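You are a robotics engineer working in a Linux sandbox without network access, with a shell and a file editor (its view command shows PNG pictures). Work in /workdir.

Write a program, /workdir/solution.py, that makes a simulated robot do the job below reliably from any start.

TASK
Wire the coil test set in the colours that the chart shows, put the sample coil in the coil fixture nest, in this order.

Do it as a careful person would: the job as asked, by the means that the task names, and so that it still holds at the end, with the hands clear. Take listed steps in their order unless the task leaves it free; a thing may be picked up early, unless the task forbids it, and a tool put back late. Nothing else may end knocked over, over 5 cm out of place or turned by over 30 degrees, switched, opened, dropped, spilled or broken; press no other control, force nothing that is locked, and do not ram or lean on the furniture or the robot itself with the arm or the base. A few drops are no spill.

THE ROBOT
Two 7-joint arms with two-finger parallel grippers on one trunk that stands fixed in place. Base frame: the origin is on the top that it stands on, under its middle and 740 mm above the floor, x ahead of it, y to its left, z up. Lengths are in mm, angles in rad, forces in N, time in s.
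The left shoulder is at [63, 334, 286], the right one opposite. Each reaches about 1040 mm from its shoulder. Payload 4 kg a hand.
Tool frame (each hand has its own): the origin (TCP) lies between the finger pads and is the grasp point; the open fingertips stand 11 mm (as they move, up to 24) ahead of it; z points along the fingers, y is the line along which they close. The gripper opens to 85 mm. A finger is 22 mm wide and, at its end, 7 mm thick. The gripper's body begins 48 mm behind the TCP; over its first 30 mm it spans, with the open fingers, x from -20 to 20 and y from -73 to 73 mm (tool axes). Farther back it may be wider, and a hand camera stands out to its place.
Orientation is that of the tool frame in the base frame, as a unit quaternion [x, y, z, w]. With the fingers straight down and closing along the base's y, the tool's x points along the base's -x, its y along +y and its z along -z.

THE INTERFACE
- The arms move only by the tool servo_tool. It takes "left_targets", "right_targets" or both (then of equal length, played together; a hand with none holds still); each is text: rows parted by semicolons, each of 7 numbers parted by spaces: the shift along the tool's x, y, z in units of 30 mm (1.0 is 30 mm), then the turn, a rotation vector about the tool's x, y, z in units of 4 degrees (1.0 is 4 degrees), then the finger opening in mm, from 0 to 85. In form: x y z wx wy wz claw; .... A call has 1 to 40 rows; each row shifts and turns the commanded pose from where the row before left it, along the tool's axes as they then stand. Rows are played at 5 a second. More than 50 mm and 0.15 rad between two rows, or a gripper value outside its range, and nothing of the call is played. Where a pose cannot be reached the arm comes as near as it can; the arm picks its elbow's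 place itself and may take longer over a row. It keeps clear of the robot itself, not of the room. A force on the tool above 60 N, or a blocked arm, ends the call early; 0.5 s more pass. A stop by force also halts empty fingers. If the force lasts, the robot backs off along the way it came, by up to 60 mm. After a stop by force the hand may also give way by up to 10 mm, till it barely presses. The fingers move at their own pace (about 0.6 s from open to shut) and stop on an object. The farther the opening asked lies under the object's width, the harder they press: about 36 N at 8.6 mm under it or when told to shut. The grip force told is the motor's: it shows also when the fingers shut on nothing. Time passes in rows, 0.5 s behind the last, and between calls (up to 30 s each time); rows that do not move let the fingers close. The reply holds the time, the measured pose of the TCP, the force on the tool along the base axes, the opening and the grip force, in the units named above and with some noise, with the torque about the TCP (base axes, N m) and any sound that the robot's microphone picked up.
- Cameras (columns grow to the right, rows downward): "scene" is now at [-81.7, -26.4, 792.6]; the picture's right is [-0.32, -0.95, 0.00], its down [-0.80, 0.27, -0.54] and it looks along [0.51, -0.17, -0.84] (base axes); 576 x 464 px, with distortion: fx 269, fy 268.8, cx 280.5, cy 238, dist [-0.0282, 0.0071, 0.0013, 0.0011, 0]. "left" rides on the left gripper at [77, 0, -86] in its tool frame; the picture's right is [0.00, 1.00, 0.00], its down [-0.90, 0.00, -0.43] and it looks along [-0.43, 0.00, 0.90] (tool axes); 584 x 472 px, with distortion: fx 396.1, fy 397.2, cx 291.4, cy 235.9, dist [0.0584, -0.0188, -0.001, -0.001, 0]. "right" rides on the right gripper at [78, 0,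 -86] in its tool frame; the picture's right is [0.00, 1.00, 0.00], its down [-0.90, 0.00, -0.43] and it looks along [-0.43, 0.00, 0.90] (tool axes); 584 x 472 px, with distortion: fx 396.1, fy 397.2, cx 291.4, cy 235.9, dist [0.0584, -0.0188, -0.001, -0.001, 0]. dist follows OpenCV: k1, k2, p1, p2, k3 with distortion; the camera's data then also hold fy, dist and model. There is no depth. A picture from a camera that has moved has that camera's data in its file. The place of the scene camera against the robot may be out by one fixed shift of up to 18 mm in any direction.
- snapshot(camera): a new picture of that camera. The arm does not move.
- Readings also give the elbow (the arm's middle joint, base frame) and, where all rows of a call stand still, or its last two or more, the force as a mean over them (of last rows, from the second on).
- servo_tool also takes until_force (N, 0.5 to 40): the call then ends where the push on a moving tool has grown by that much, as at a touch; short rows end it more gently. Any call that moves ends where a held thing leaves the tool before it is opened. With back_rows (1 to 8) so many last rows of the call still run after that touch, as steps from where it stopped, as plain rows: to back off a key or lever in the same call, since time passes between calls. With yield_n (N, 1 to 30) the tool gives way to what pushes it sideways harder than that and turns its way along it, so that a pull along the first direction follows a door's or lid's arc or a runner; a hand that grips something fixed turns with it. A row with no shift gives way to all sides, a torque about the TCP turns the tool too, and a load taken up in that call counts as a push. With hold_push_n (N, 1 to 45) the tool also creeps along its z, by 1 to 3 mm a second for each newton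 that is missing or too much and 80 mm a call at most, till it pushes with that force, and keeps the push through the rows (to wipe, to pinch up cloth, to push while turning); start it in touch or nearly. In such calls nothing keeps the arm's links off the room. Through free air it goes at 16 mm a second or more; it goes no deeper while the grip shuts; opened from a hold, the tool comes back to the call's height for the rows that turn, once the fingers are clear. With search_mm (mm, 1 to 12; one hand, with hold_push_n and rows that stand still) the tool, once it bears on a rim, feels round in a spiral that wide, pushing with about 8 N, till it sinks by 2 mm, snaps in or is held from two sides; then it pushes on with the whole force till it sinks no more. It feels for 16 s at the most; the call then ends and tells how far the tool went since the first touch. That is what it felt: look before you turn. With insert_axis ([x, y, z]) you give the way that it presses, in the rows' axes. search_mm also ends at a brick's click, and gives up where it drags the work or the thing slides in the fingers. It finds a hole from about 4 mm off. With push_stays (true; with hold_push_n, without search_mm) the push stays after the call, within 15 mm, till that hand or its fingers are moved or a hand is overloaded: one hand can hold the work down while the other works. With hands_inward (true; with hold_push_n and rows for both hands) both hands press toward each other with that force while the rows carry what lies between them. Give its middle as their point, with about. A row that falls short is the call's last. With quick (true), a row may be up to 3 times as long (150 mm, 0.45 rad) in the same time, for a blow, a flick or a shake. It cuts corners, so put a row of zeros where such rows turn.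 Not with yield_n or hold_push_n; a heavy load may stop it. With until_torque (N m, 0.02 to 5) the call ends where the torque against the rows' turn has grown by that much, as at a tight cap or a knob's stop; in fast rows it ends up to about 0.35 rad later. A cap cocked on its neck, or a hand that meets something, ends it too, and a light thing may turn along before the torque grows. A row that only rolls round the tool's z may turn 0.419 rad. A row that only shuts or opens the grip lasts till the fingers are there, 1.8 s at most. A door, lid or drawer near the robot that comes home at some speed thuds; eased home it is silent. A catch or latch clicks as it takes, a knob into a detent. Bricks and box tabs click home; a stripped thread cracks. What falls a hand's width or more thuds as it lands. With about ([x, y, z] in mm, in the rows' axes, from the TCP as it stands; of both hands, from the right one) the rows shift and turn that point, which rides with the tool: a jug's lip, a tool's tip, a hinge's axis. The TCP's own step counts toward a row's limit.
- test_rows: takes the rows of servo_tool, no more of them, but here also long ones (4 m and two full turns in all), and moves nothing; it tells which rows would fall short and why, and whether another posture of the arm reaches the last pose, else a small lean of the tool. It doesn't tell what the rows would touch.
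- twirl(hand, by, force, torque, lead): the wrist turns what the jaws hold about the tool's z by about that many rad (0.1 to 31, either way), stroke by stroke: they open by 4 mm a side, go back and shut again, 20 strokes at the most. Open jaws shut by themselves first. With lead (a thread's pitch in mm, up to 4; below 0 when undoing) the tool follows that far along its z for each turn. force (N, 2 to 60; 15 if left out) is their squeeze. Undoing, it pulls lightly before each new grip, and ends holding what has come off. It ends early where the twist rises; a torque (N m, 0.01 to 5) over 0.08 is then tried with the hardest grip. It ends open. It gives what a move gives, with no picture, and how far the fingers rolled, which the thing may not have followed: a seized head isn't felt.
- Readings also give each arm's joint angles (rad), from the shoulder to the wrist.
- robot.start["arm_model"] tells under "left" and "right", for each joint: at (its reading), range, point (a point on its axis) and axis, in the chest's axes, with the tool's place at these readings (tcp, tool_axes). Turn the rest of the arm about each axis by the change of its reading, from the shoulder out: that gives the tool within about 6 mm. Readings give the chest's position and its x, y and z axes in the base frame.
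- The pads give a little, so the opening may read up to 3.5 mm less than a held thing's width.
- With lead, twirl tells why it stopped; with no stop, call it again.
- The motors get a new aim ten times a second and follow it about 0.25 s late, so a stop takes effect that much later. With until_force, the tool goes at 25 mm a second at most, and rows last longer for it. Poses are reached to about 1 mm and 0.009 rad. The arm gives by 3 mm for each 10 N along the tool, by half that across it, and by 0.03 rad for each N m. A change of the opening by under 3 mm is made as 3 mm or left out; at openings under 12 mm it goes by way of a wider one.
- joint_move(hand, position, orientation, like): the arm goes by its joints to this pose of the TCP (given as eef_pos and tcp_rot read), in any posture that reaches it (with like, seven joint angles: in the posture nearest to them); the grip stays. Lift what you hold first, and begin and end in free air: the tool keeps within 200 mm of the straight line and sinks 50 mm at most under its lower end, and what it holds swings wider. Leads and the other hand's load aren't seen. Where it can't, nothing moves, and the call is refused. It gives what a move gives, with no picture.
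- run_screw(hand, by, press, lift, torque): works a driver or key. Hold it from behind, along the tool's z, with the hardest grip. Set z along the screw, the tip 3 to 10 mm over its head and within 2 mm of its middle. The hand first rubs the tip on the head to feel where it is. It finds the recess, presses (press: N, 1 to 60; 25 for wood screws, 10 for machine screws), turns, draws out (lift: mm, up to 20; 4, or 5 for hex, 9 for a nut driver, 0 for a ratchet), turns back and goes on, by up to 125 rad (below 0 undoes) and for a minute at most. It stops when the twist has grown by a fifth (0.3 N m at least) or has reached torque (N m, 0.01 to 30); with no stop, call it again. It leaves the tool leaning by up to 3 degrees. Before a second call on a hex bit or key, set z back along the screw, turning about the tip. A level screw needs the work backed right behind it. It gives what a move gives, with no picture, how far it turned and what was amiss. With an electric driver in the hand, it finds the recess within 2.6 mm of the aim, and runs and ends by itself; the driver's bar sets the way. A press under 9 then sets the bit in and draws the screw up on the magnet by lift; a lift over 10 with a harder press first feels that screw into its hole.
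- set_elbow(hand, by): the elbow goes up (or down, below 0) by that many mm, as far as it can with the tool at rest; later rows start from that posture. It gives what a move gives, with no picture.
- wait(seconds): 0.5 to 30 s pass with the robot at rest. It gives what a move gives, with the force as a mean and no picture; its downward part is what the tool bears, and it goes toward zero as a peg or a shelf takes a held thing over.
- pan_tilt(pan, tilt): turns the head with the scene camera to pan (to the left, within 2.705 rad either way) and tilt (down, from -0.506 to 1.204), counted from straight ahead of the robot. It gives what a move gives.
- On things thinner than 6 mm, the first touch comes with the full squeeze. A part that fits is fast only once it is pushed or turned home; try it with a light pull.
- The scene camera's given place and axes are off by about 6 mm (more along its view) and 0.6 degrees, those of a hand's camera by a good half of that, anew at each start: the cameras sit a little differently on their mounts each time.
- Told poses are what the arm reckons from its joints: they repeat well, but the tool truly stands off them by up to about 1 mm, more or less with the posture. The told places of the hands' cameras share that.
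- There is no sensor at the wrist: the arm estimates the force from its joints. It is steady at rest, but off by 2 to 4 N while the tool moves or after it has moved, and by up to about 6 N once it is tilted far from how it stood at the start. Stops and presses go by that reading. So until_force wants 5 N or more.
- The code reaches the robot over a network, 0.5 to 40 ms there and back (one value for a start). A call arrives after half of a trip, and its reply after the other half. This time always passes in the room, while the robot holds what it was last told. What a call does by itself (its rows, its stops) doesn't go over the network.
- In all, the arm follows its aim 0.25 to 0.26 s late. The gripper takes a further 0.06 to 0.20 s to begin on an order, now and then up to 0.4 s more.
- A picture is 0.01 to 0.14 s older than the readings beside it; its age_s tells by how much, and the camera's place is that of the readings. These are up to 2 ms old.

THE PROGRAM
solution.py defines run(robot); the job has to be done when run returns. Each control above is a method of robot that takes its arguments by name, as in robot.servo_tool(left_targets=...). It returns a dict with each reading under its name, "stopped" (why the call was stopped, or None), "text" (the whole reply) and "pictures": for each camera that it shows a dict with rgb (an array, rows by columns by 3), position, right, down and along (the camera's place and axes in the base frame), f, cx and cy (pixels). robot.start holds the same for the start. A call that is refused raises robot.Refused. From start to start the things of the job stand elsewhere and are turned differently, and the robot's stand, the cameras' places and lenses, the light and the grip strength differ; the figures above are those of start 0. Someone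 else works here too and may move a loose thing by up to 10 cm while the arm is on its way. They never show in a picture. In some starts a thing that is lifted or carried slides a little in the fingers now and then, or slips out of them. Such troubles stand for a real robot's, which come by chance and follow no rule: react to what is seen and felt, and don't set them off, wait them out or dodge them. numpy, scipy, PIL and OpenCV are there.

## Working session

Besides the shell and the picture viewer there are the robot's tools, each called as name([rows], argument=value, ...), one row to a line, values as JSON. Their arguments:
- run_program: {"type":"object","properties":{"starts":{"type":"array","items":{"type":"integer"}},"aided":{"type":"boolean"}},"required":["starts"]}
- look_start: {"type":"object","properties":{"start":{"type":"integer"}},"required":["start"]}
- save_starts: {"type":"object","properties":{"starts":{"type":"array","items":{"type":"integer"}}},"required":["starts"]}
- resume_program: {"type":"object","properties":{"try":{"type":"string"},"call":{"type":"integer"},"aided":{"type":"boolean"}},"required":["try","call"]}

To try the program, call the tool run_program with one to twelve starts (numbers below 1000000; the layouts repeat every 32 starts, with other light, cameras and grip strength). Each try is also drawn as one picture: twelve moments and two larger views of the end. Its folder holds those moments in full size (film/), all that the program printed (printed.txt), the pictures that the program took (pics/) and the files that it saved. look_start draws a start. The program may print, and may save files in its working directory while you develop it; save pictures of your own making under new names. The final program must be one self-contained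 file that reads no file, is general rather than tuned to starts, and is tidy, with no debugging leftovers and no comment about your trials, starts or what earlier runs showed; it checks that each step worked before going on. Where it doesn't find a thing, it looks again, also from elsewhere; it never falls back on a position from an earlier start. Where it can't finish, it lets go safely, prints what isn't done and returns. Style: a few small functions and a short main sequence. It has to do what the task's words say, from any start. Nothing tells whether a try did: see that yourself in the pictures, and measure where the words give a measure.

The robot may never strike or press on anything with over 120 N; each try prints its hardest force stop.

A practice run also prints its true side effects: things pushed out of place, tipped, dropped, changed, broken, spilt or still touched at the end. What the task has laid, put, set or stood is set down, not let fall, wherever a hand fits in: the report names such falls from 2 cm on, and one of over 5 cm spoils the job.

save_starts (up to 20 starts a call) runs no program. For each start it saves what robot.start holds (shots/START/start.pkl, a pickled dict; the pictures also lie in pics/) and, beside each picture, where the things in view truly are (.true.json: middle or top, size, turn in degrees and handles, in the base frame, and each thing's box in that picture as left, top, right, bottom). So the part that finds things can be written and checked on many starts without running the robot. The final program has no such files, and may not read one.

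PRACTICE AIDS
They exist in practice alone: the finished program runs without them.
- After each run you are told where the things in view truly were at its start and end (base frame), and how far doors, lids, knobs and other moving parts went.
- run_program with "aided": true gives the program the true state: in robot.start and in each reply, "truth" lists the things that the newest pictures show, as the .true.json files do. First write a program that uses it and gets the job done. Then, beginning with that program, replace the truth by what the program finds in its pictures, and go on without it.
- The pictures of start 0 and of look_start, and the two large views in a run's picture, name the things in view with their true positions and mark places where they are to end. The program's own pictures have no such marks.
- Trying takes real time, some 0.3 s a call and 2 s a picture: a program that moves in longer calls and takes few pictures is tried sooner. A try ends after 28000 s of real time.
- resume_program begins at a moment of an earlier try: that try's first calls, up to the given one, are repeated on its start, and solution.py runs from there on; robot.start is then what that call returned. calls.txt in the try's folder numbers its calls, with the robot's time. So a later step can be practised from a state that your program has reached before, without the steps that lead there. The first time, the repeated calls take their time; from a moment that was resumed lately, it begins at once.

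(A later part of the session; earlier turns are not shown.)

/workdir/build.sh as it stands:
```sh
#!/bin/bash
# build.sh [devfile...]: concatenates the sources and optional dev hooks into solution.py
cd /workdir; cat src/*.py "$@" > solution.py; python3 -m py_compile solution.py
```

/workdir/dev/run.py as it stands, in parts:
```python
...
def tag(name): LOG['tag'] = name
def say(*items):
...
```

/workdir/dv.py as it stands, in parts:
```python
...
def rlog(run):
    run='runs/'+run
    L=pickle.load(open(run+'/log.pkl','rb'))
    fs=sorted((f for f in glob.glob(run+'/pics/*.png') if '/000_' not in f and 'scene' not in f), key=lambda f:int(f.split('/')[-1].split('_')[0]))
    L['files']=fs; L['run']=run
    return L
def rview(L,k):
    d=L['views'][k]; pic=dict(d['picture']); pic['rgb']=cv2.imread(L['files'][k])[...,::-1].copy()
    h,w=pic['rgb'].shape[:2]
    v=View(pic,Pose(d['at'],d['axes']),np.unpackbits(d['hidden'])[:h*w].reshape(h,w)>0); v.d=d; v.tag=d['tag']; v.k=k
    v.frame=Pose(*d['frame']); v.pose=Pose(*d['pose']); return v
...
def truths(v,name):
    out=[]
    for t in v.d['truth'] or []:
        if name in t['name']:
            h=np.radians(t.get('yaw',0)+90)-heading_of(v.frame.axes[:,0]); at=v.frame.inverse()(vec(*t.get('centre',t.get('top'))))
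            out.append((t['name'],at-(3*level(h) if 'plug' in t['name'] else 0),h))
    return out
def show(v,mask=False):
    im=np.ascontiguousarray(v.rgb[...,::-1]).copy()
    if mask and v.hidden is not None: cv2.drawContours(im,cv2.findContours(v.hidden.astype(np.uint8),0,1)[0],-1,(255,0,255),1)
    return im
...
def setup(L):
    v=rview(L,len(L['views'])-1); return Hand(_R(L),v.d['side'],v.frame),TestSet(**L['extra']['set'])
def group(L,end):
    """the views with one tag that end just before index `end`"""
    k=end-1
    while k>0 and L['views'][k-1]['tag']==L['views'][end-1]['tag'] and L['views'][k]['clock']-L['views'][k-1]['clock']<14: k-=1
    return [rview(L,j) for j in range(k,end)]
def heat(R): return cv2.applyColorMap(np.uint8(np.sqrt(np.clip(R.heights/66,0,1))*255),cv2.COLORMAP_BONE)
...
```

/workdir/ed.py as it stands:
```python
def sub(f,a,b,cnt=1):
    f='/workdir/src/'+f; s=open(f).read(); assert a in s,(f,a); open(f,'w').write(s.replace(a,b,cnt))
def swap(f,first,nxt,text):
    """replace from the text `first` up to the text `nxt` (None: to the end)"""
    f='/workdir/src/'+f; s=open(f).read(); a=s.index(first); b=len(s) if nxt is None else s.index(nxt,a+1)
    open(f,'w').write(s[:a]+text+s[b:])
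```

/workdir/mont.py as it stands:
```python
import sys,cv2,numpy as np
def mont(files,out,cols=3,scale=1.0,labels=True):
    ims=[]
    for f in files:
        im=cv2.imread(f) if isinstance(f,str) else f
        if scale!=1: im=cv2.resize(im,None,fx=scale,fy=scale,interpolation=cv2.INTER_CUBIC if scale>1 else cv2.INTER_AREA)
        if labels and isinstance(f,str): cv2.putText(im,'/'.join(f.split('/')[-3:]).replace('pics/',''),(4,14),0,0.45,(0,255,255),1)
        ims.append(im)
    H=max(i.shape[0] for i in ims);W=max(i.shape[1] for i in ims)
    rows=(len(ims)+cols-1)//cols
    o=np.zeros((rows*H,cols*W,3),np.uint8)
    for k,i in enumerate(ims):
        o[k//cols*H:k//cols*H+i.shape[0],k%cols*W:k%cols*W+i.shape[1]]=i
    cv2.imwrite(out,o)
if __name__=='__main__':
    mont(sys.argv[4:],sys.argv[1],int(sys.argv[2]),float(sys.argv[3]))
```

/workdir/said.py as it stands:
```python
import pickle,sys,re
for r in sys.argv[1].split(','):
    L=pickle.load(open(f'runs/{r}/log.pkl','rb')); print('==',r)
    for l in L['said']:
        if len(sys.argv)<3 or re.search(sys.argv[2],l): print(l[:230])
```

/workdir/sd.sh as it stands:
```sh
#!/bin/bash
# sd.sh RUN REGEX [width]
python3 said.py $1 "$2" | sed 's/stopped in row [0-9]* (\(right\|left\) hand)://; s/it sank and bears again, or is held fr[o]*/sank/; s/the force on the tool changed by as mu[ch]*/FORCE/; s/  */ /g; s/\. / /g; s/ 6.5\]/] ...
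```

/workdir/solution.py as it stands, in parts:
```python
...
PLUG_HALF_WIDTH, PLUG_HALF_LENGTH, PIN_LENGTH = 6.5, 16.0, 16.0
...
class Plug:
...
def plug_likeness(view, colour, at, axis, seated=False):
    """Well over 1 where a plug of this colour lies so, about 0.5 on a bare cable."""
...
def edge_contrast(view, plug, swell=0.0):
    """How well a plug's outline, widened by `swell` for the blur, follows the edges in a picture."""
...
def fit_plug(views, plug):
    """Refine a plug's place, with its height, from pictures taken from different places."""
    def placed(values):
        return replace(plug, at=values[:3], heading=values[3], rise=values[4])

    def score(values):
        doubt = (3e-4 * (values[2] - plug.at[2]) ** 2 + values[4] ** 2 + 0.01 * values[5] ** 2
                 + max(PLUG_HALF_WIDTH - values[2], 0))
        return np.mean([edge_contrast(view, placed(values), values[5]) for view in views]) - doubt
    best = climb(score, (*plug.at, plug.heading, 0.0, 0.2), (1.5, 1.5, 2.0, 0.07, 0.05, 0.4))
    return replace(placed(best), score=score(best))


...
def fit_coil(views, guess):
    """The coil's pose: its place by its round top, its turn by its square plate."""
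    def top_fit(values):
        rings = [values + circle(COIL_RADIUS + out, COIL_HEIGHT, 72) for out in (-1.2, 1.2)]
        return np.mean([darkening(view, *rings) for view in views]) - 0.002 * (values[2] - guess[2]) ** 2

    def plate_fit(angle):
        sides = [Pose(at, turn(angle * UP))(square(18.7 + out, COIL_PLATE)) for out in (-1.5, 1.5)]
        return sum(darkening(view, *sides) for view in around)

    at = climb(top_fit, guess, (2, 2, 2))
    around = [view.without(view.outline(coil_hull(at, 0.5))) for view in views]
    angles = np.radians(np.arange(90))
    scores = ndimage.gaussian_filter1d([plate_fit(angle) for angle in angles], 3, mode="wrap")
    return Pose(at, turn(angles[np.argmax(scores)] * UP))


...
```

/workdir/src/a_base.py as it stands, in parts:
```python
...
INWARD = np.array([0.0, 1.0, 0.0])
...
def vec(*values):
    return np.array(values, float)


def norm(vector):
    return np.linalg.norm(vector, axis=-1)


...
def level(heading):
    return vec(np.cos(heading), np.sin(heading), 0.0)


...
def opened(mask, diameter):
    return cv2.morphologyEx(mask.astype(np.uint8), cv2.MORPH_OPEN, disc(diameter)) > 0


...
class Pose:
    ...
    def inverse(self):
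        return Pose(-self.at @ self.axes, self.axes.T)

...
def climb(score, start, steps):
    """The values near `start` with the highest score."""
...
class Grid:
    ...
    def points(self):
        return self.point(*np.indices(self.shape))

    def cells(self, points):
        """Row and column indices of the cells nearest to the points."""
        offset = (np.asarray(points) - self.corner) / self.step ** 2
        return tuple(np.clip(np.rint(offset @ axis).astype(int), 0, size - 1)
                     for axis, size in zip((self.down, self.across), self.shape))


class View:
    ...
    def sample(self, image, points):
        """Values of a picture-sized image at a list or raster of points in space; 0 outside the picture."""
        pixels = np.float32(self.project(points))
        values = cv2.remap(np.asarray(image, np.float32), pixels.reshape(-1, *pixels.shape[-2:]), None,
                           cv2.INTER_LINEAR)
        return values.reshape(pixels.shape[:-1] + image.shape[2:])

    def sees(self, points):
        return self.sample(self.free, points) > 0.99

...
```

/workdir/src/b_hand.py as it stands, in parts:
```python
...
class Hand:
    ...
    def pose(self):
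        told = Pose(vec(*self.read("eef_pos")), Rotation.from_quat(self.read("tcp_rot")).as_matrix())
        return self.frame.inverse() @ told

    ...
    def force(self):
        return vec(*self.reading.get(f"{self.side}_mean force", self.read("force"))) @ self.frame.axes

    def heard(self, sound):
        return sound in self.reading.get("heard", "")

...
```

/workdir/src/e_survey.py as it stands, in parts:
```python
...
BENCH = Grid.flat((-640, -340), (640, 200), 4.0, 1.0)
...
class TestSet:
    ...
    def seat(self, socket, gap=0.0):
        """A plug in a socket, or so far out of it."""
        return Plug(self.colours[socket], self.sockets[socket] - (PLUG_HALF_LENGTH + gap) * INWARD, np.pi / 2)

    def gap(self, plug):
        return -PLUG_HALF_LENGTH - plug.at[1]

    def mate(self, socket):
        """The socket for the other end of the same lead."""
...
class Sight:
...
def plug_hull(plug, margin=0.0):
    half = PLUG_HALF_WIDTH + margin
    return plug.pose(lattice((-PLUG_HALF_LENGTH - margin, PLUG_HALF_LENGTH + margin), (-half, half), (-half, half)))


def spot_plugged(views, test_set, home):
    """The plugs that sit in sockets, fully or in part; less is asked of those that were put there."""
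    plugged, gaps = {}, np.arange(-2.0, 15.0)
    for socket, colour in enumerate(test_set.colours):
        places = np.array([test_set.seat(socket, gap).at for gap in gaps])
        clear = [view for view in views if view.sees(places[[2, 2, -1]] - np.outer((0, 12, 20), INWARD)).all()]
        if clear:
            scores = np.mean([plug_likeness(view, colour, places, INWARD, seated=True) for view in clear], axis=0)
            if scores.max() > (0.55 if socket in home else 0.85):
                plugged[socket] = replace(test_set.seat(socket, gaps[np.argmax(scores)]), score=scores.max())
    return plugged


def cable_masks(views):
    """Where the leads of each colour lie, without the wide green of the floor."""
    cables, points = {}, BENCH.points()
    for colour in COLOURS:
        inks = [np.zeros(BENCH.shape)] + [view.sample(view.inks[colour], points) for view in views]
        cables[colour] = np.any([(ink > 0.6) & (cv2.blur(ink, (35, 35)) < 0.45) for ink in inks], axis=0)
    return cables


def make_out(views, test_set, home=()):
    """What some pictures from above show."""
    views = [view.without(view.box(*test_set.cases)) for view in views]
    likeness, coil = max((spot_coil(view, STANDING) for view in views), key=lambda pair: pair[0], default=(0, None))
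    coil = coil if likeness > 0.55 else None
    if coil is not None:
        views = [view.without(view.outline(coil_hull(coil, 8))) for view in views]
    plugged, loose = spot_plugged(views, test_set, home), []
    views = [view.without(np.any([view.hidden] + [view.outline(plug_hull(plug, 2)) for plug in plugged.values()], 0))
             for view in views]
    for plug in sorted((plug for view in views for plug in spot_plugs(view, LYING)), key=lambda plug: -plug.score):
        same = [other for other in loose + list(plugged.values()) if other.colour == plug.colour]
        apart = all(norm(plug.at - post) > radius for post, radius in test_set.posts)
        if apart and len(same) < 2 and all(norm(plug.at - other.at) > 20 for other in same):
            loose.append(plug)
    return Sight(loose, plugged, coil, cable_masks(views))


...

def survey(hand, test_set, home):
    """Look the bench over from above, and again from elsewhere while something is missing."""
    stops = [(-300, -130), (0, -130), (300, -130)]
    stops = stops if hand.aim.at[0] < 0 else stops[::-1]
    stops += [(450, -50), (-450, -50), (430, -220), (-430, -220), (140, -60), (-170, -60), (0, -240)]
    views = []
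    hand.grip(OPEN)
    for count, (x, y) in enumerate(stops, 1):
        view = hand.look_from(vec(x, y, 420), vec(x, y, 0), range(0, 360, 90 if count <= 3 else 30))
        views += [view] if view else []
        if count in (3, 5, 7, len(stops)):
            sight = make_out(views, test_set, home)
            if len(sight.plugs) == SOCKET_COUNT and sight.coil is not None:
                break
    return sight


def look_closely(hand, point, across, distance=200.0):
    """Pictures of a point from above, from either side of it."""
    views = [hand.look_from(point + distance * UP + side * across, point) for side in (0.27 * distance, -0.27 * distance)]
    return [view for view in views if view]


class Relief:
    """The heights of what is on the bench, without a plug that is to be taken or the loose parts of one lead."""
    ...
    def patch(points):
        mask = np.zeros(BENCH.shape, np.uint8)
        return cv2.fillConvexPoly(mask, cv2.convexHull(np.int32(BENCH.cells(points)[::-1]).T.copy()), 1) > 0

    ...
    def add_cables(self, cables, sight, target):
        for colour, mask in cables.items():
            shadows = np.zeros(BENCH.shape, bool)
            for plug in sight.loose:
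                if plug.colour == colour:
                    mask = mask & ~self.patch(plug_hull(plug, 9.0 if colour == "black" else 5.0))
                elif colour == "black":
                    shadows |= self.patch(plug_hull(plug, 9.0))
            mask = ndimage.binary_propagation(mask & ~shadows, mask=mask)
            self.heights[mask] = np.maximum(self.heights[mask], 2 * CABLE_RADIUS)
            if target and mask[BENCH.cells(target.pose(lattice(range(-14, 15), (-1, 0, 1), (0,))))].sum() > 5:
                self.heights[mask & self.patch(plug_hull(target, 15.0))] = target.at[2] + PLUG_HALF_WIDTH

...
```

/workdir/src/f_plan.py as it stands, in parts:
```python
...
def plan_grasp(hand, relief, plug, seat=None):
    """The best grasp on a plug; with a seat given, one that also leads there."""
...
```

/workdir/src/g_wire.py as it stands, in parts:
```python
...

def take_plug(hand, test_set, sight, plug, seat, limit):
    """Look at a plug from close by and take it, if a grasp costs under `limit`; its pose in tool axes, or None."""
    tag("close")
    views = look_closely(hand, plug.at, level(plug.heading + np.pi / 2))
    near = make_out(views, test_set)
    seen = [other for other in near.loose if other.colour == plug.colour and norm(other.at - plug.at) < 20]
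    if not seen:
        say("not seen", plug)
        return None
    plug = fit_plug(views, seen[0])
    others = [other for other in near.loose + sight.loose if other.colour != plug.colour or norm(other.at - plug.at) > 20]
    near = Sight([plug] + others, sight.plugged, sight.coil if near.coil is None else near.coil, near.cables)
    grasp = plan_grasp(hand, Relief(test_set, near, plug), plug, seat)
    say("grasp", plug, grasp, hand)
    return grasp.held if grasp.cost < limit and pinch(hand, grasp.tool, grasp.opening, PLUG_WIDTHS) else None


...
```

```bash
cd /workdir; for s in 0 2 8 12 25; do ./sd.sh 014_start$s "press False|search|laid|no grip|not seen|carried False|cost inf|tug" 150 | grep -B1 -A1 -E "press False|laid|no grip|not seen|carried False|cost inf|tug|==" | grep -v "^--" | head -24; done
```

```text
== 014_start0
v17 search [ 0.1 -6 1.8] [-0.2, 9.3, 1.5] [t91 #50 w12.8 F[-2, -2, 1] sank ]
v29 search [ 7.6 -11.2 2.7] [6.1, 0.4, 0.0] [t263 #107 w12.8 F[1, -7, 3] ]
v29 laid down [161 -77.7 21.4] [t268 #110 w12.8 F[0, 0, 2] FORCE ]
v35 search [-0 -5.3 1.8] [0.2, 9.5, 2.0] [t333 #135 w13.2 F[-2, -1, 1] sank ]
v53 search [-0.3 -3.2 0.7] [-0.6, 2.6, 0.5] [t536 #222 w12.8 F[-2, -1, 0] sank ]
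v58 grasp red[-231 -213.7 7.6] h179 r1 s1.10 cost inf [t568 #242 w85.3 F[0, 1, 1] ]
v64 search [ 1.1 -5.9 1.3] [0.8, 8.5, 0.8] [t636 #266 w12.8 F[-1, -2, 0] sank ]
v76 search [ 0.6 -2.1 1.8] [-0.1, 7.6, 1.0] [t787 #330 w12.8 F[-1, 0, 0] sank ]
v79 press False 7 [ 0.3 -9 0.1] [ -0.8 -39.5 1 ] [t826 #355 w13.2 F[-1, -40, 1] ]
v88 search [-0.6 -4.8 2.6] [0.0, 8.9, 1.3] [t923 #403 w12.8 F[0, -2, 1] sank ]
== 014_start2
v19 search [ 0.4 -5.7 2 ] [0.0, 8.8, 1.5] [t116 #58 w12.7 F[-1, -1, 2] sank ]
v43 search [ 0.2 -6.1 1.9] [-0.1, 9.9, 1.8] [t373 #166 w12.7 F[0, -4, 1] sank ]
v48 tug 8 105 [268 -34 0.] None
v56 search [ 2 -6.5 2.3] [2.3, 9.6, 1.1] [t483 #211 w12.7 F[1, -5, 1] sank ]
v78 search [ 0.1 -6.2 1.5] [0.4, 4.4, -0.3] [t712 #307 w13.1 F[0, -1, 1] sank ]
v83 tug 8 105 [268 -34 0.] None
v88 tug 6 105 [-260 -22 0.] None
v93 tug 8 105 [268 -34 0.] None
v98 tug 6 105 [-260 -22 0.] None
v103 tug 8 105 [268 -34 0.] None
v108 tug 6 105 [-258 -22 0.] None
v113 tug 8 105 [268 -34 0.] None
v118 tug 6 105 [-260 -22 0.] None
v123 tug 8 105 [268 -34 0.] None
v128 tug 6 105 [-260 -24 0.] None
v133 tug 8 105 [268 -34 0.] None
v138 tug 6 105 [-260 -24 0.] None
v143 tug 8 105 [268 -34 0.] None
v148 tug 6 105 [-260 -24 0.] None
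v153 tug 8 105 [268 -34 0.] None
v158 tug 6 105 [-260 -22 0.] None
v163 tug 8 105 [268 -34 0.] None
v168 tug 6 105 [-260 -22 0.] None
== 014_start8
v17 search [-0.6 -3.3 2.2] [0.0, 10.1, 1.3] [t103 #51 w12.8 F[0, -2, 1] sank ]
v22 grasp green[-269.3 -175.4 6.6] h178 r1 s1.04 cost inf [t139 #72 w85.2 F[1, -1, -2] ]
v25 tug 6 104 [-268 -176 0.] (array([-220.1, -176.9, 26.8]), array([-130.2, -181.4, 26.8]))
v25 tugged True [t176 #86 w3.2 F[-1, -1, 2] ]
v38 search [-0.6 -6.7 2.1] [-0.4, 9.0, 1.8] [t276 #124 w12.8 F[-1, -1, 2] sank ]
v44 search [-1.2 -5.4 2.8] [-1.5, 9.5, 3.5] [t352 #155 w13.2 F[0, -1, 0] sank ]
v47 tug 7 101 [-76 -20 0.] (array([157.4, -85.1, 26.8]), array([ 178.4, -141.3, 26.8]))
v47 tugged False [t404 #180 w2.4 F[2, 3, -3] FORCE ]
v50 tug 7 102 [-108 -8 0.] (array([ 85.1, -92.4, 24.5]), array([ 128.5, -133.8, 24.5]))
v50 tugged True [t448 #197 w3.2 F[0, 0, 1] ]
v53 tug 7 103 [-60 -24 0.] (array([ -7.3, -52.3, 24.5]), array([ 126.5, -140 , 24.5]))
v53 tugged True [t498 #214 w3.2 F[0, 0, 2] ]
v59 search [-1.9 -6.6 2.9] [-2.2, 9.1, 2.8] [t549 #237 w12.8 F[0, -1, 0] sank ]
v71 search [-0.6 -5.9 2.3] [-0.7, 10.7, 2.1] [t689 #299 w13.2 F[-1, 0, 1] sank ]
v74 press False 11 [-1 8.8 1 ] [ 0 -40 2.5] [t738 #331 w12.8 F[0, -40, 2] ]
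v77 press False 11 [-1 8.6 1.1] [ -0.2 -41.1 0.7] [t779 #358 w12.8 F[0, -41, 1] ]
v80 press False 9 [-1.1 8.8 0.4] [ -0 -43.9 1.8] [t820 #383 w12.8 F[0, -44, 2] ]
v83 press False 12 [-1 8.4 1.2] [ 1.2 -37.5 1 ] [t862 #411 w12.8 F[1, -37, 1] ]
v86 press False 9 [-1.3 8.8 0.7] [ 0.8 -39.2 1.7] [t905 #437 w12.8 F[1, -38, 2] ]
v89 press False 9 [-1 8.9 0.5] [ 0 -40.6 1.1] [t949 #463 w12.8 F[0, -40, 1] ]
v95 search [ 0.3 -5.8 1.7] [0.1, 9.2, 1.0] [t1026 #488 w12.8 F[0, -2, 2] sank ]
== 014_start12
v17 search [-0.3 -6.9 1.8] [-0.1, 8.2, 1.3] [t104 #51 w12.8 F[1, -2, 0] sank ]
v47 search [ -0.4 -10.7 3.8] [0.1, 8.8, 3.2] [t462 #198 w13.1 F[4, -2, 0] sank ]
v52 grasp red[-196 -251.1 7.8] h179 r1 s1.11 cost inf [t496 #219 w85.1 F[0, -2, 2] ]
v58 search [ 2.2 -5.9 2.4] [1.7, 10.7, 2.2] [t561 #241 w12.8 F[0, -4, 0] sank ]
v64 search [ 0.1 -5.4 2.4] [-0.7, 9.6, 1.4] [t618 #270 w12.8 F[1, -3, 2] sank ]
v67 tug 1 105 [-196 -252 0.] (array([-138.2, -249 , 26.8]), array([ -49.8, -115.6, 26.8]))
v67 tugged True [t666 #292 w2.9 F[0, -1, 0] ]
v73 search [ 0 -3.2 1.3] [0.2, 5.9, 0.9] [t728 #313 w12.8 F[0, -4, 2] sank ]
== 014_start25
v17 search [ 0.2 -4.7 1.3] [0.2, -2.5, 0.3] [t130 #56 w12.8 F[-2, 9, -6] ]
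v17 search [ 0.7 -7.5 2.1] [-0.7, -3.2, 0.2] [t138 #58 w13.3 F[1, 1, 1] sank ]
v17 press False 5 [ 0.6 -7.1 2.2] [ 0.3 -38.7 1.7] [t143 #63 w13.3 F[-1, 39, -1] ]
v17 laid down [ 146.5 -100.9 7.5] [t152 #67 w13.3 F[2, -1, 0] ]
v23 search [ 0.4 -6.6 2.6] [0.1, -9.7, 3.0] [t218 #92 w12.8 F[1, 2, -2] sank ]
v29 search [ 1 -4.4 2.3] [-1.5, -9.2, 3.1] [t281 #119 w12.8 F[-1, 4, -2] sank ]
v34 grasp yellow[-405.8 -185.7] h185 r1 s1.12 cost inf [t317 #140 w85.3 F[2, 0, 0] ]
v40 search [ 1.7 -5.1 2.3] [-2.7, -9.5, 3.4] [t372 #160 w12.8 F[0, 3, -3] sank ]
v46 search [ 1.4 -8.2 -1.6] [-1.8, -7.5, -2.3] [t446 #195 w13.3 F[0, -1, -2] sank ]
v46 press False 9 [ 1.2 -8.4 -2.2] [ 1.3 -36.4 0.3] [t457 #204 w13.3 F[-2, 37, -2] ]
v46 search [ 0.4 -3.6 0.8] [-1.1, -11.9, -0.1] [t465 #207 w12.8 F[1, 2, -3] sank ]
v60 search [ 0.3 -3.9 1.5] [0.2, -8.6, 1.4] [t611 #272 w12.8 F[-1, 3, -1] sank ]
v63 tug 9 105 [194 -98 0.] (array([ 104.3, -155.6, 24.5]), array([ -51.8, -191 , 24.5]))
v63 tugged True [t674 #297 w3.2 F[-1, -1, 0] ]
v75 grasp red[-244.8 -130 8 ] h171 r-2 s1.08 cost inf [t771 #329 w85.3 F[1, 1, -1] ]
v88 search [ 0.2 -4.4 2.2] [0.2, -10.4, 0.7] [t907 #368 w12.8 F[0, 5, 0] sank ]
v100 search [ 1.6 -7.4 3.1] [-3.0, -6.3, 4.4] [t1033 #420 w12.8 F[2, 3, -1] sank ]
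v100 press False 11 [ 1.5 -3.4 1.8] [ 4.3 -32.3 0.2] [t1047 #432 w12.8 F[3, 5, 1] the arm was blocked; the commanded pose ]
v100 search [ 1.5 -7.8 3.3] [-2.8, -5.9, 3.5] [t1055 #435 w12.8 F[0, 2, -3] sank ]
v100 press False 11 [ 1.5 -3.9 2 ] [ 3.8 -34.7 1 ] [t1069 #447 w12.8 F[1, 2, -4] the arm was blocked; the commanded pose ]
v100 laid down [-319.8 -144.7 7.5] [t1078 #451 w12.8 F[1, 0, 0] ]
v106 search [ 0.3 -6.9 2.7] [0.6, -7.1, 2.0] [t1146 #475 w12.8 F[2, 2, -2] sank ]
v109 tug 1 90 [-372 -136 0.] (array([-353.3, -201.2, 26.8]), array([-328 , -255.6, 26.8]))
```

```bash
cd /workdir; cat > t5.py <<'E'
from dv import *
# state of the held plug (truth) at each insertion and how the insertion went
for s in (0,25):
    L=rlog('014_start%d'%s); H,T=setup(L)
    snaps=[i for i,c in enumerate(L['calls']) if c[0]=='snapshot' and c[1]['camera']!='scene']
    for k,d in enumerate(L['views']):
        if d['tag']!='held': continue
        v=rview(L,k); tr=[(n,a,h) for n,a,h in truths(v,'plug') if norm(a-v.pose.at)<45]
        if not tr: continue
        n,a,h=min(tr,key=lambda t:norm(t[1]-v.pose.at))
        raw=[t for t in d['truth'] if t['name']==n and norm(v.frame.inverse()(vec(*t['centre']))-a)<5][0]
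        j=np.argmin(np.abs(T.sockets[:,0]-a[0]))
        loc=v.pose.inverse()(a); row=[]
        for i in range(snaps[k]+1,snaps[k]+30):
            nm,kw,r=L['calls'][i]
            if not isinstance(r,dict) or nm!='servo_tool': break
            H.reading=r
            if H.width>16: break
            row.append('%.0f/%d%s'%(H.pose(loc)[1]+16,-H.force[1],'*' if H.heard('snap') else ''))
        print(s,k,n[:3],j,(a-T.seat(j,25).at).round(1),round(np.degrees(h)),{x:raw[x] for x in raw if x not in('name','centre','box','yaw')},' '.join(row))
E
python3 t5.py | cut -c1-250
```

```text
0 16 blu 9 [-0.1  1.4 -1.9] 90 {'size': [13.0, 13.0, 58.0], 'tilt': 89, 'foot_top_z': [22.0, 36.0]} -5/5 -5/5 -5/9 -4/11 1/10* 1/2
0 22 blu 7 [ 0.  -0.5 -1.9] 90 {'size': [13.0, 13.0, 58.0], 'tilt': 89, 'foot_top_z': [22.0, 37.0]} 0/6*
0 28 gre 8 [ 0.9 -0.6 -4.9] 89 {'size': [13.0, 13.0, 58.0], 'tilt': 112, 'foot_top_z': [9.0, 44.0]} -12/6 -19/-1 -12/6 -19/0 -63/-1 -62/0
0 34 yel 5 [-0.9 -0.4 -1.9] 90 {'size': [13.0, 13.0, 58.0], 'tilt': 89, 'foot_top_z': [22.0, 36.0]} -6/6 -6/5 -5/11 -5/14 -4/19 0/18* 0/1
0 40 yel 3 [ 3.1  3.8 -0.9] 180 {'size': [13.0, 13.0, 58.0], 'tilt': 89, 'foot_top_z': [23.0, 37.0]} -2/3 -2/4 -2/12 3/11* 3/0
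0 46 gre 8 [-0.   0.4 -0.9] 90 {'size': [13.0, 13.0, 58.0], 'tilt': 91, 'foot_top_z': [23.0, 37.0]} -1/7 -1/4 -1/8 1/10* 1/1
0 52 gre 6 [-0.9  1.6 -1.9] 90 {'size': [13.0, 13.0, 58.0], 'tilt': 89, 'foot_top_z': [23.0, 36.0]} -4/7 -4/4 -4/9 -1/9* -0/0
0 63 bla 0 [-1.   1.   0.1] 90 {'size': [13.0, 13.0, 58.0], 'tilt': 88, 'foot_top_z': [20.0, 41.0]} -5/4 -5/11 -5/19 -1/20 -1/29 1/32* 1/2
0 69 bla 4 [-0.8  0.7 -2.9] 91 {'size': [13.0, 13.0, 58.0], 'tilt': 87, 'foot_top_z': [19.0, 36.0]} -7/5 -7/5 -6/9 -6/14 -5/18 -5/22 -3/25 1/24* 1/2
0 75 red 1 [-2.1  1.  -0.9] 90 {'size': [13.0, 13.0, 58.0], 'tilt': 91, 'foot_top_z': [21.0, 39.0]} -3/4 -2/7 1/8* 1/0
0 87 red 2 [-1.2 -0.2 -1.9] 90 {'size': [13.0, 13.0, 58.0], 'tilt': 89, 'foot_top_z': [22.0, 37.0]} -6/5 -6/5 -5/11 -4/15 0/14* 0/0
25 16 blu 9 [0.3 1.7 0.4] 90 {'size': [13.0, 13.0, 58.0], 'tilt': 89, 'foot_top_z': [21.0, 39.0]} -4/7 -21/0 -6/7 -6/9 -6/18 -6/24 -6/34 -6/39 -6/1 -24/0 -83/0 -84/-1
25 22 gre 8 [ 0.3  0.6 -0.6] 89 {'size': [13.0, 13.0, 58.0], 'tilt': 88, 'foot_top_z': [20.0, 37.0]} -6/7 -6/10 -5/15 -4/21 0/21* 0/1
25 28 gre 6 [ 0.3 -1.5 -0.6] -270 {'size': [13.0, 13.0, 58.0], 'tilt': 87, 'foot_top_z': [21.0, 37.0]} -6/7 -6/7 -6/12 -5/15 -4/18 -4/24 1/22* 1/1
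25 39 bla 0 [ 0.4 -0.8 -1.6] -269 {'size': [13.0, 13.0, 58.0], 'tilt': 88, 'foot_top_z': [19.0, 38.0]} -7/5 -7/4 -6/8 -6/12 -6/14 -5/16 -5/19 -5/20 -4/25 -4/27 0/27* 0/4
25 45 bla 4 [0.3 0.4 0.4] 90 {'size': [13.0, 13.0, 58.0], 'tilt': 96, 'foot_top_z': [20.0, 40.0]} -8/7 -8/3 -8/7 -8/12 -8/16 -8/21 -8/25 -8/29 -8/35 -8/37 -8/0 -26/1 -4/7 -4/6 -4/10 -4/15 -4/20 -4/24 -4/29 2/28* 2/4
25 51 yel 5 [0.2 2.5 0.4] 89 {'size': [13.0, 13.0, 58.0], 'tilt': 88, 'foot_top_z': [22.0, 37.0]} -5/6 -5/5 -5/11 -5/15 -4/19 -3/25 1/25* 1/5
25 59 yel 3 [ 0.3 -1.6  1.4] -270 {'size': [13.0, 13.0, 58.0], 'tilt': 89, 'foot_top_z': [23.0, 38.0]} -6/6 -6/8 -6/12 -6/14 -5/17 -4/22 -4/24 0/25* 0/4
25 87 blu 9 [ 1.3  1.7 -0.6] -270 {'size': [13.0, 13.0, 58.0], 'tilt': 89, 'foot_top_z': [20.0, 38.0]} -4/6 -3/11 -0/8* -0/0
25 93 blu 7 [ 0.3 -1.4 -1.6] -270 {'size': [13.0, 13.0, 58.0], 'tilt': 89, 'foot_top_z': [21.0, 35.0]} -6/7 -6/7 -5/12 -5/14 -1/17 1/19* 1/2
25 99 red 1 [-0.8 -0.8 -0.6] 90 {'size': [13.0, 13.0, 58.0], 'tilt': 87, 'foot_top_z': [20.0, 38.0]} -10/7 -10/6 -10/8 -7/9 -7/13 -7/17 -7/20 -6/23 -6/25 -6/26 -6/29 -6/33 -6/36 -6/3 -26/0 -10/7 -11/7 -11/8 -7/10 -7/14 -7/18 -7/20 -7/22 -7/25 -7/29 -
25 105 red 2 [ 1.2  4.3 -0.6] 89 {'size': [13.0, 13.0, 58.0], 'tilt': 92, 'foot_top_z': [22.0, 36.0]} -5/8 -5/5 -5/10 -5/12 -4/15 -4/18 0/17* 0/1
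25 114 red 1 [0.2 5.2 0.4] -90 {'size': [13.0, 13.0, 58.0], 'tilt': 90, 'foot_top_z': [22.0, 37.0]} 1/6 1/4 1/6 1/11 1/13 2/18 2/18 7/19* 7/1
```

```bash
cd /workdir; cat > e1.py <<'E'
from ed import *
# --- sight
sub('d_sight.py','''    return replace(placed(best), score=score(best))''',
'''    if best[2] < PLUG_HALF_WIDTH + 2.5:  # it lies flat on the bench
        best[2], best[4] = PLUG_HALF_WIDTH, 0.0
    return placed(best)''')
sub('d_sight.py','''    at = climb(top_fit, guess, (2, 2, 2))
''','''    at = np.r_[climb(top_fit, guess, (2, 2, 2))[:2], guess[2]]
''')
# --- survey
swap('e_survey.py','def spot_plugged(','def cable_masks(','''def views_of_socket(views, test_set, socket):
    """The pictures that show the place of a socket's plug."""
    return [view for view in views if view.sees(test_set.seat(socket).at - np.outer((0, 12, 30), INWARD)).all()]


def spot_plugged(views, test_set, sockets):
    """The plugs that sit in some of the given sockets, fully or in part."""
    plugged, gaps = {}, np.arange(-2.0, 15.0)
    for socket in sockets:
        places = np.array([test_set.seat(socket, gap).at for gap in gaps])
        scores = [plug_likeness(view, test_set.colours[socket], places, INWARD, seated=True)
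                  for view in views_of_socket(views, test_set, socket)]
        if not scores or np.mean(scores, axis=0).max() > 0.45:
            plugged[socket] = test_set.seat(socket)
    return plugged


def measure_gap(views, test_set, socket):
    """How far a socket's plug stands out from its seat; infinite if no plug is seen there."""
    gaps, views = np.arange(-2.0, 15.0), views_of_socket(views, test_set, socket)
    scores = [np.mean([edge_contrast(view, test_set.seat(socket, gap), 0.3) for view in views] or 0) for gap in gaps]
    return gaps[np.argmax(scores)] if max(scores) > 0.2 else np.inf


''')
sub('e_survey.py','''    def gap(self, plug):
        return -PLUG_HALF_LENGTH - plug.at[1]

''','')
sub('e_survey.py','def make_out(views, test_set, home=()):\n    """What some pictures from above show."""',
 'def make_out(views, test_set, used):\n    """What some pictures from above show, given the sockets that a plug was brought to."""')
sub('e_survey.py','spot_plugged(views, test_set, home), []','spot_plugged(views, test_set, used), []')
sub('e_survey.py','def survey(hand, test_set, home):','def survey(hand, test_set, used):')
sub('e_survey.py','make_out(views, test_set, home)','make_out(views, test_set, used)')
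sub('e_survey.py','''                    shadows |= self.patch(plug_hull(plug, 9.0))
            mask = ndimage.binary_propagation(mask & ~shadows, mask=mask)
''','''                    shadows |= self.patch(plug_hull(plug, 13.0))
            if colour == "black":
                mask = ndimage.binary_propagation(opened(mask, 3) & ~shadows, mask=opened(mask, 3))
''')
swap('g_wire.py','    tag("close")','    grasp = plan_grasp(hand, Relief(test_set, near','''    tag("close")
    views = look_closely(hand, plug.at, level(plug.heading + np.pi / 2))
    near = make_out(views, test_set, sight.plugged)
    if same_plug(plug, near.loose) is None:
        say("not seen", plug)
        return None
    others = [same_plug(other, near.loose) or other for other in sight.loose if other is not plug]
    plug = fit_plug(views, same_plug(plug, near.loose))
    near = Sight([plug] + others, sight.plugged, sight.coil if near.coil is None else near.coil, near.cables)
''')
sub('g_wire.py','def take_plug(','''def same_plug(plug, plugs):
    """The same plug as found in other pictures, or None."""
    return next((other for other in plugs if other.colour == plug.colour and norm(other.at - plug.at) < 20), None)


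def take_plug(''')
E
python3 e1.py; ./build.sh; cat > t5.py <<'E'
from dv import *
ims=[]
for s,e in ((0,58),(8,22),(12,52),(25,34),(25,75),(17,58)):
    L=rlog('014_start%d'%s); H,T=setup(L)
    sv=group(L,e-2); vs=[rview(L,e-2),rview(L,e-1)]
    used=[k for k in range(10) if any(abs(a[0]-T.sockets[k,0])<8 and a[2]>22 for v in sv for n,a,h in truths(v,'plug'))]
    sight=make_out(sv,T,used)
    mid=(vs[0].camera.at+vs[1].camera.at)/2
    plug=min(sight.loose,key=lambda p:norm(p.at[:2]-mid[:2]))
    near=make_out(vs,T,sight.plugged)
    others=[same_plug(o,near.loose) or o for o in sight.loose if o is not plug]
    p=fit_plug(vs,same_plug(plug,near.loose))
    near=Sight([p]+others,sight.plugged,sight.coil,near.cables)
    R=Relief(T,near,p); k=T.colours.index(p.colour)
    g=plan_grasp(H,R,p,T.seat(k))
    print(s,e,p.colour,p.at,g.cost, None if g.tool is None else g.held.at)
    r,c=BENCH.cells(p.at); im=heat(R)[max(r-60,0):r+60,c-80:c+80][::-1]
    raw=np.uint8(vs[0].sample(vs[0].rgb,BENCH.points()))[max(r-60,0):r+60,c-80:c+80][::-1,:,::-1]
    ims+=[cv2.resize(np.ascontiguousarray(x),(320,240),interpolation=0) for x in (raw,im)]
cv2.imwrite('v/a.png',np.vstack([np.hstack(ims[i:i+4]) for i in (0,4,8)]))
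E
python3 t5.py
```

```text
0 58 red [-231.  -213.7    6.5] 2.3107781911198604 [-2.9  0.  25.6]
8 22 green [-269.3 -175.4    6.5] 0.34578831274581473 [-2.6  0.  24. ]
12 52 red [-196.  -251.1    6.5] 1.6934841296790486 [-4.  0. 23.]
25 34 yellow [-405.8 -185.7    6.5] 0.1531141172319376 [ 2.6 -0.  24. ]
25 75 red [-244.8 -130.     6.5] 0.7558820770446815 [ 4. -0. 23.]
17 58 red [   2.2 -227.8    6.5] 1.4426737758296397 [ 4.  0. 23.]
```

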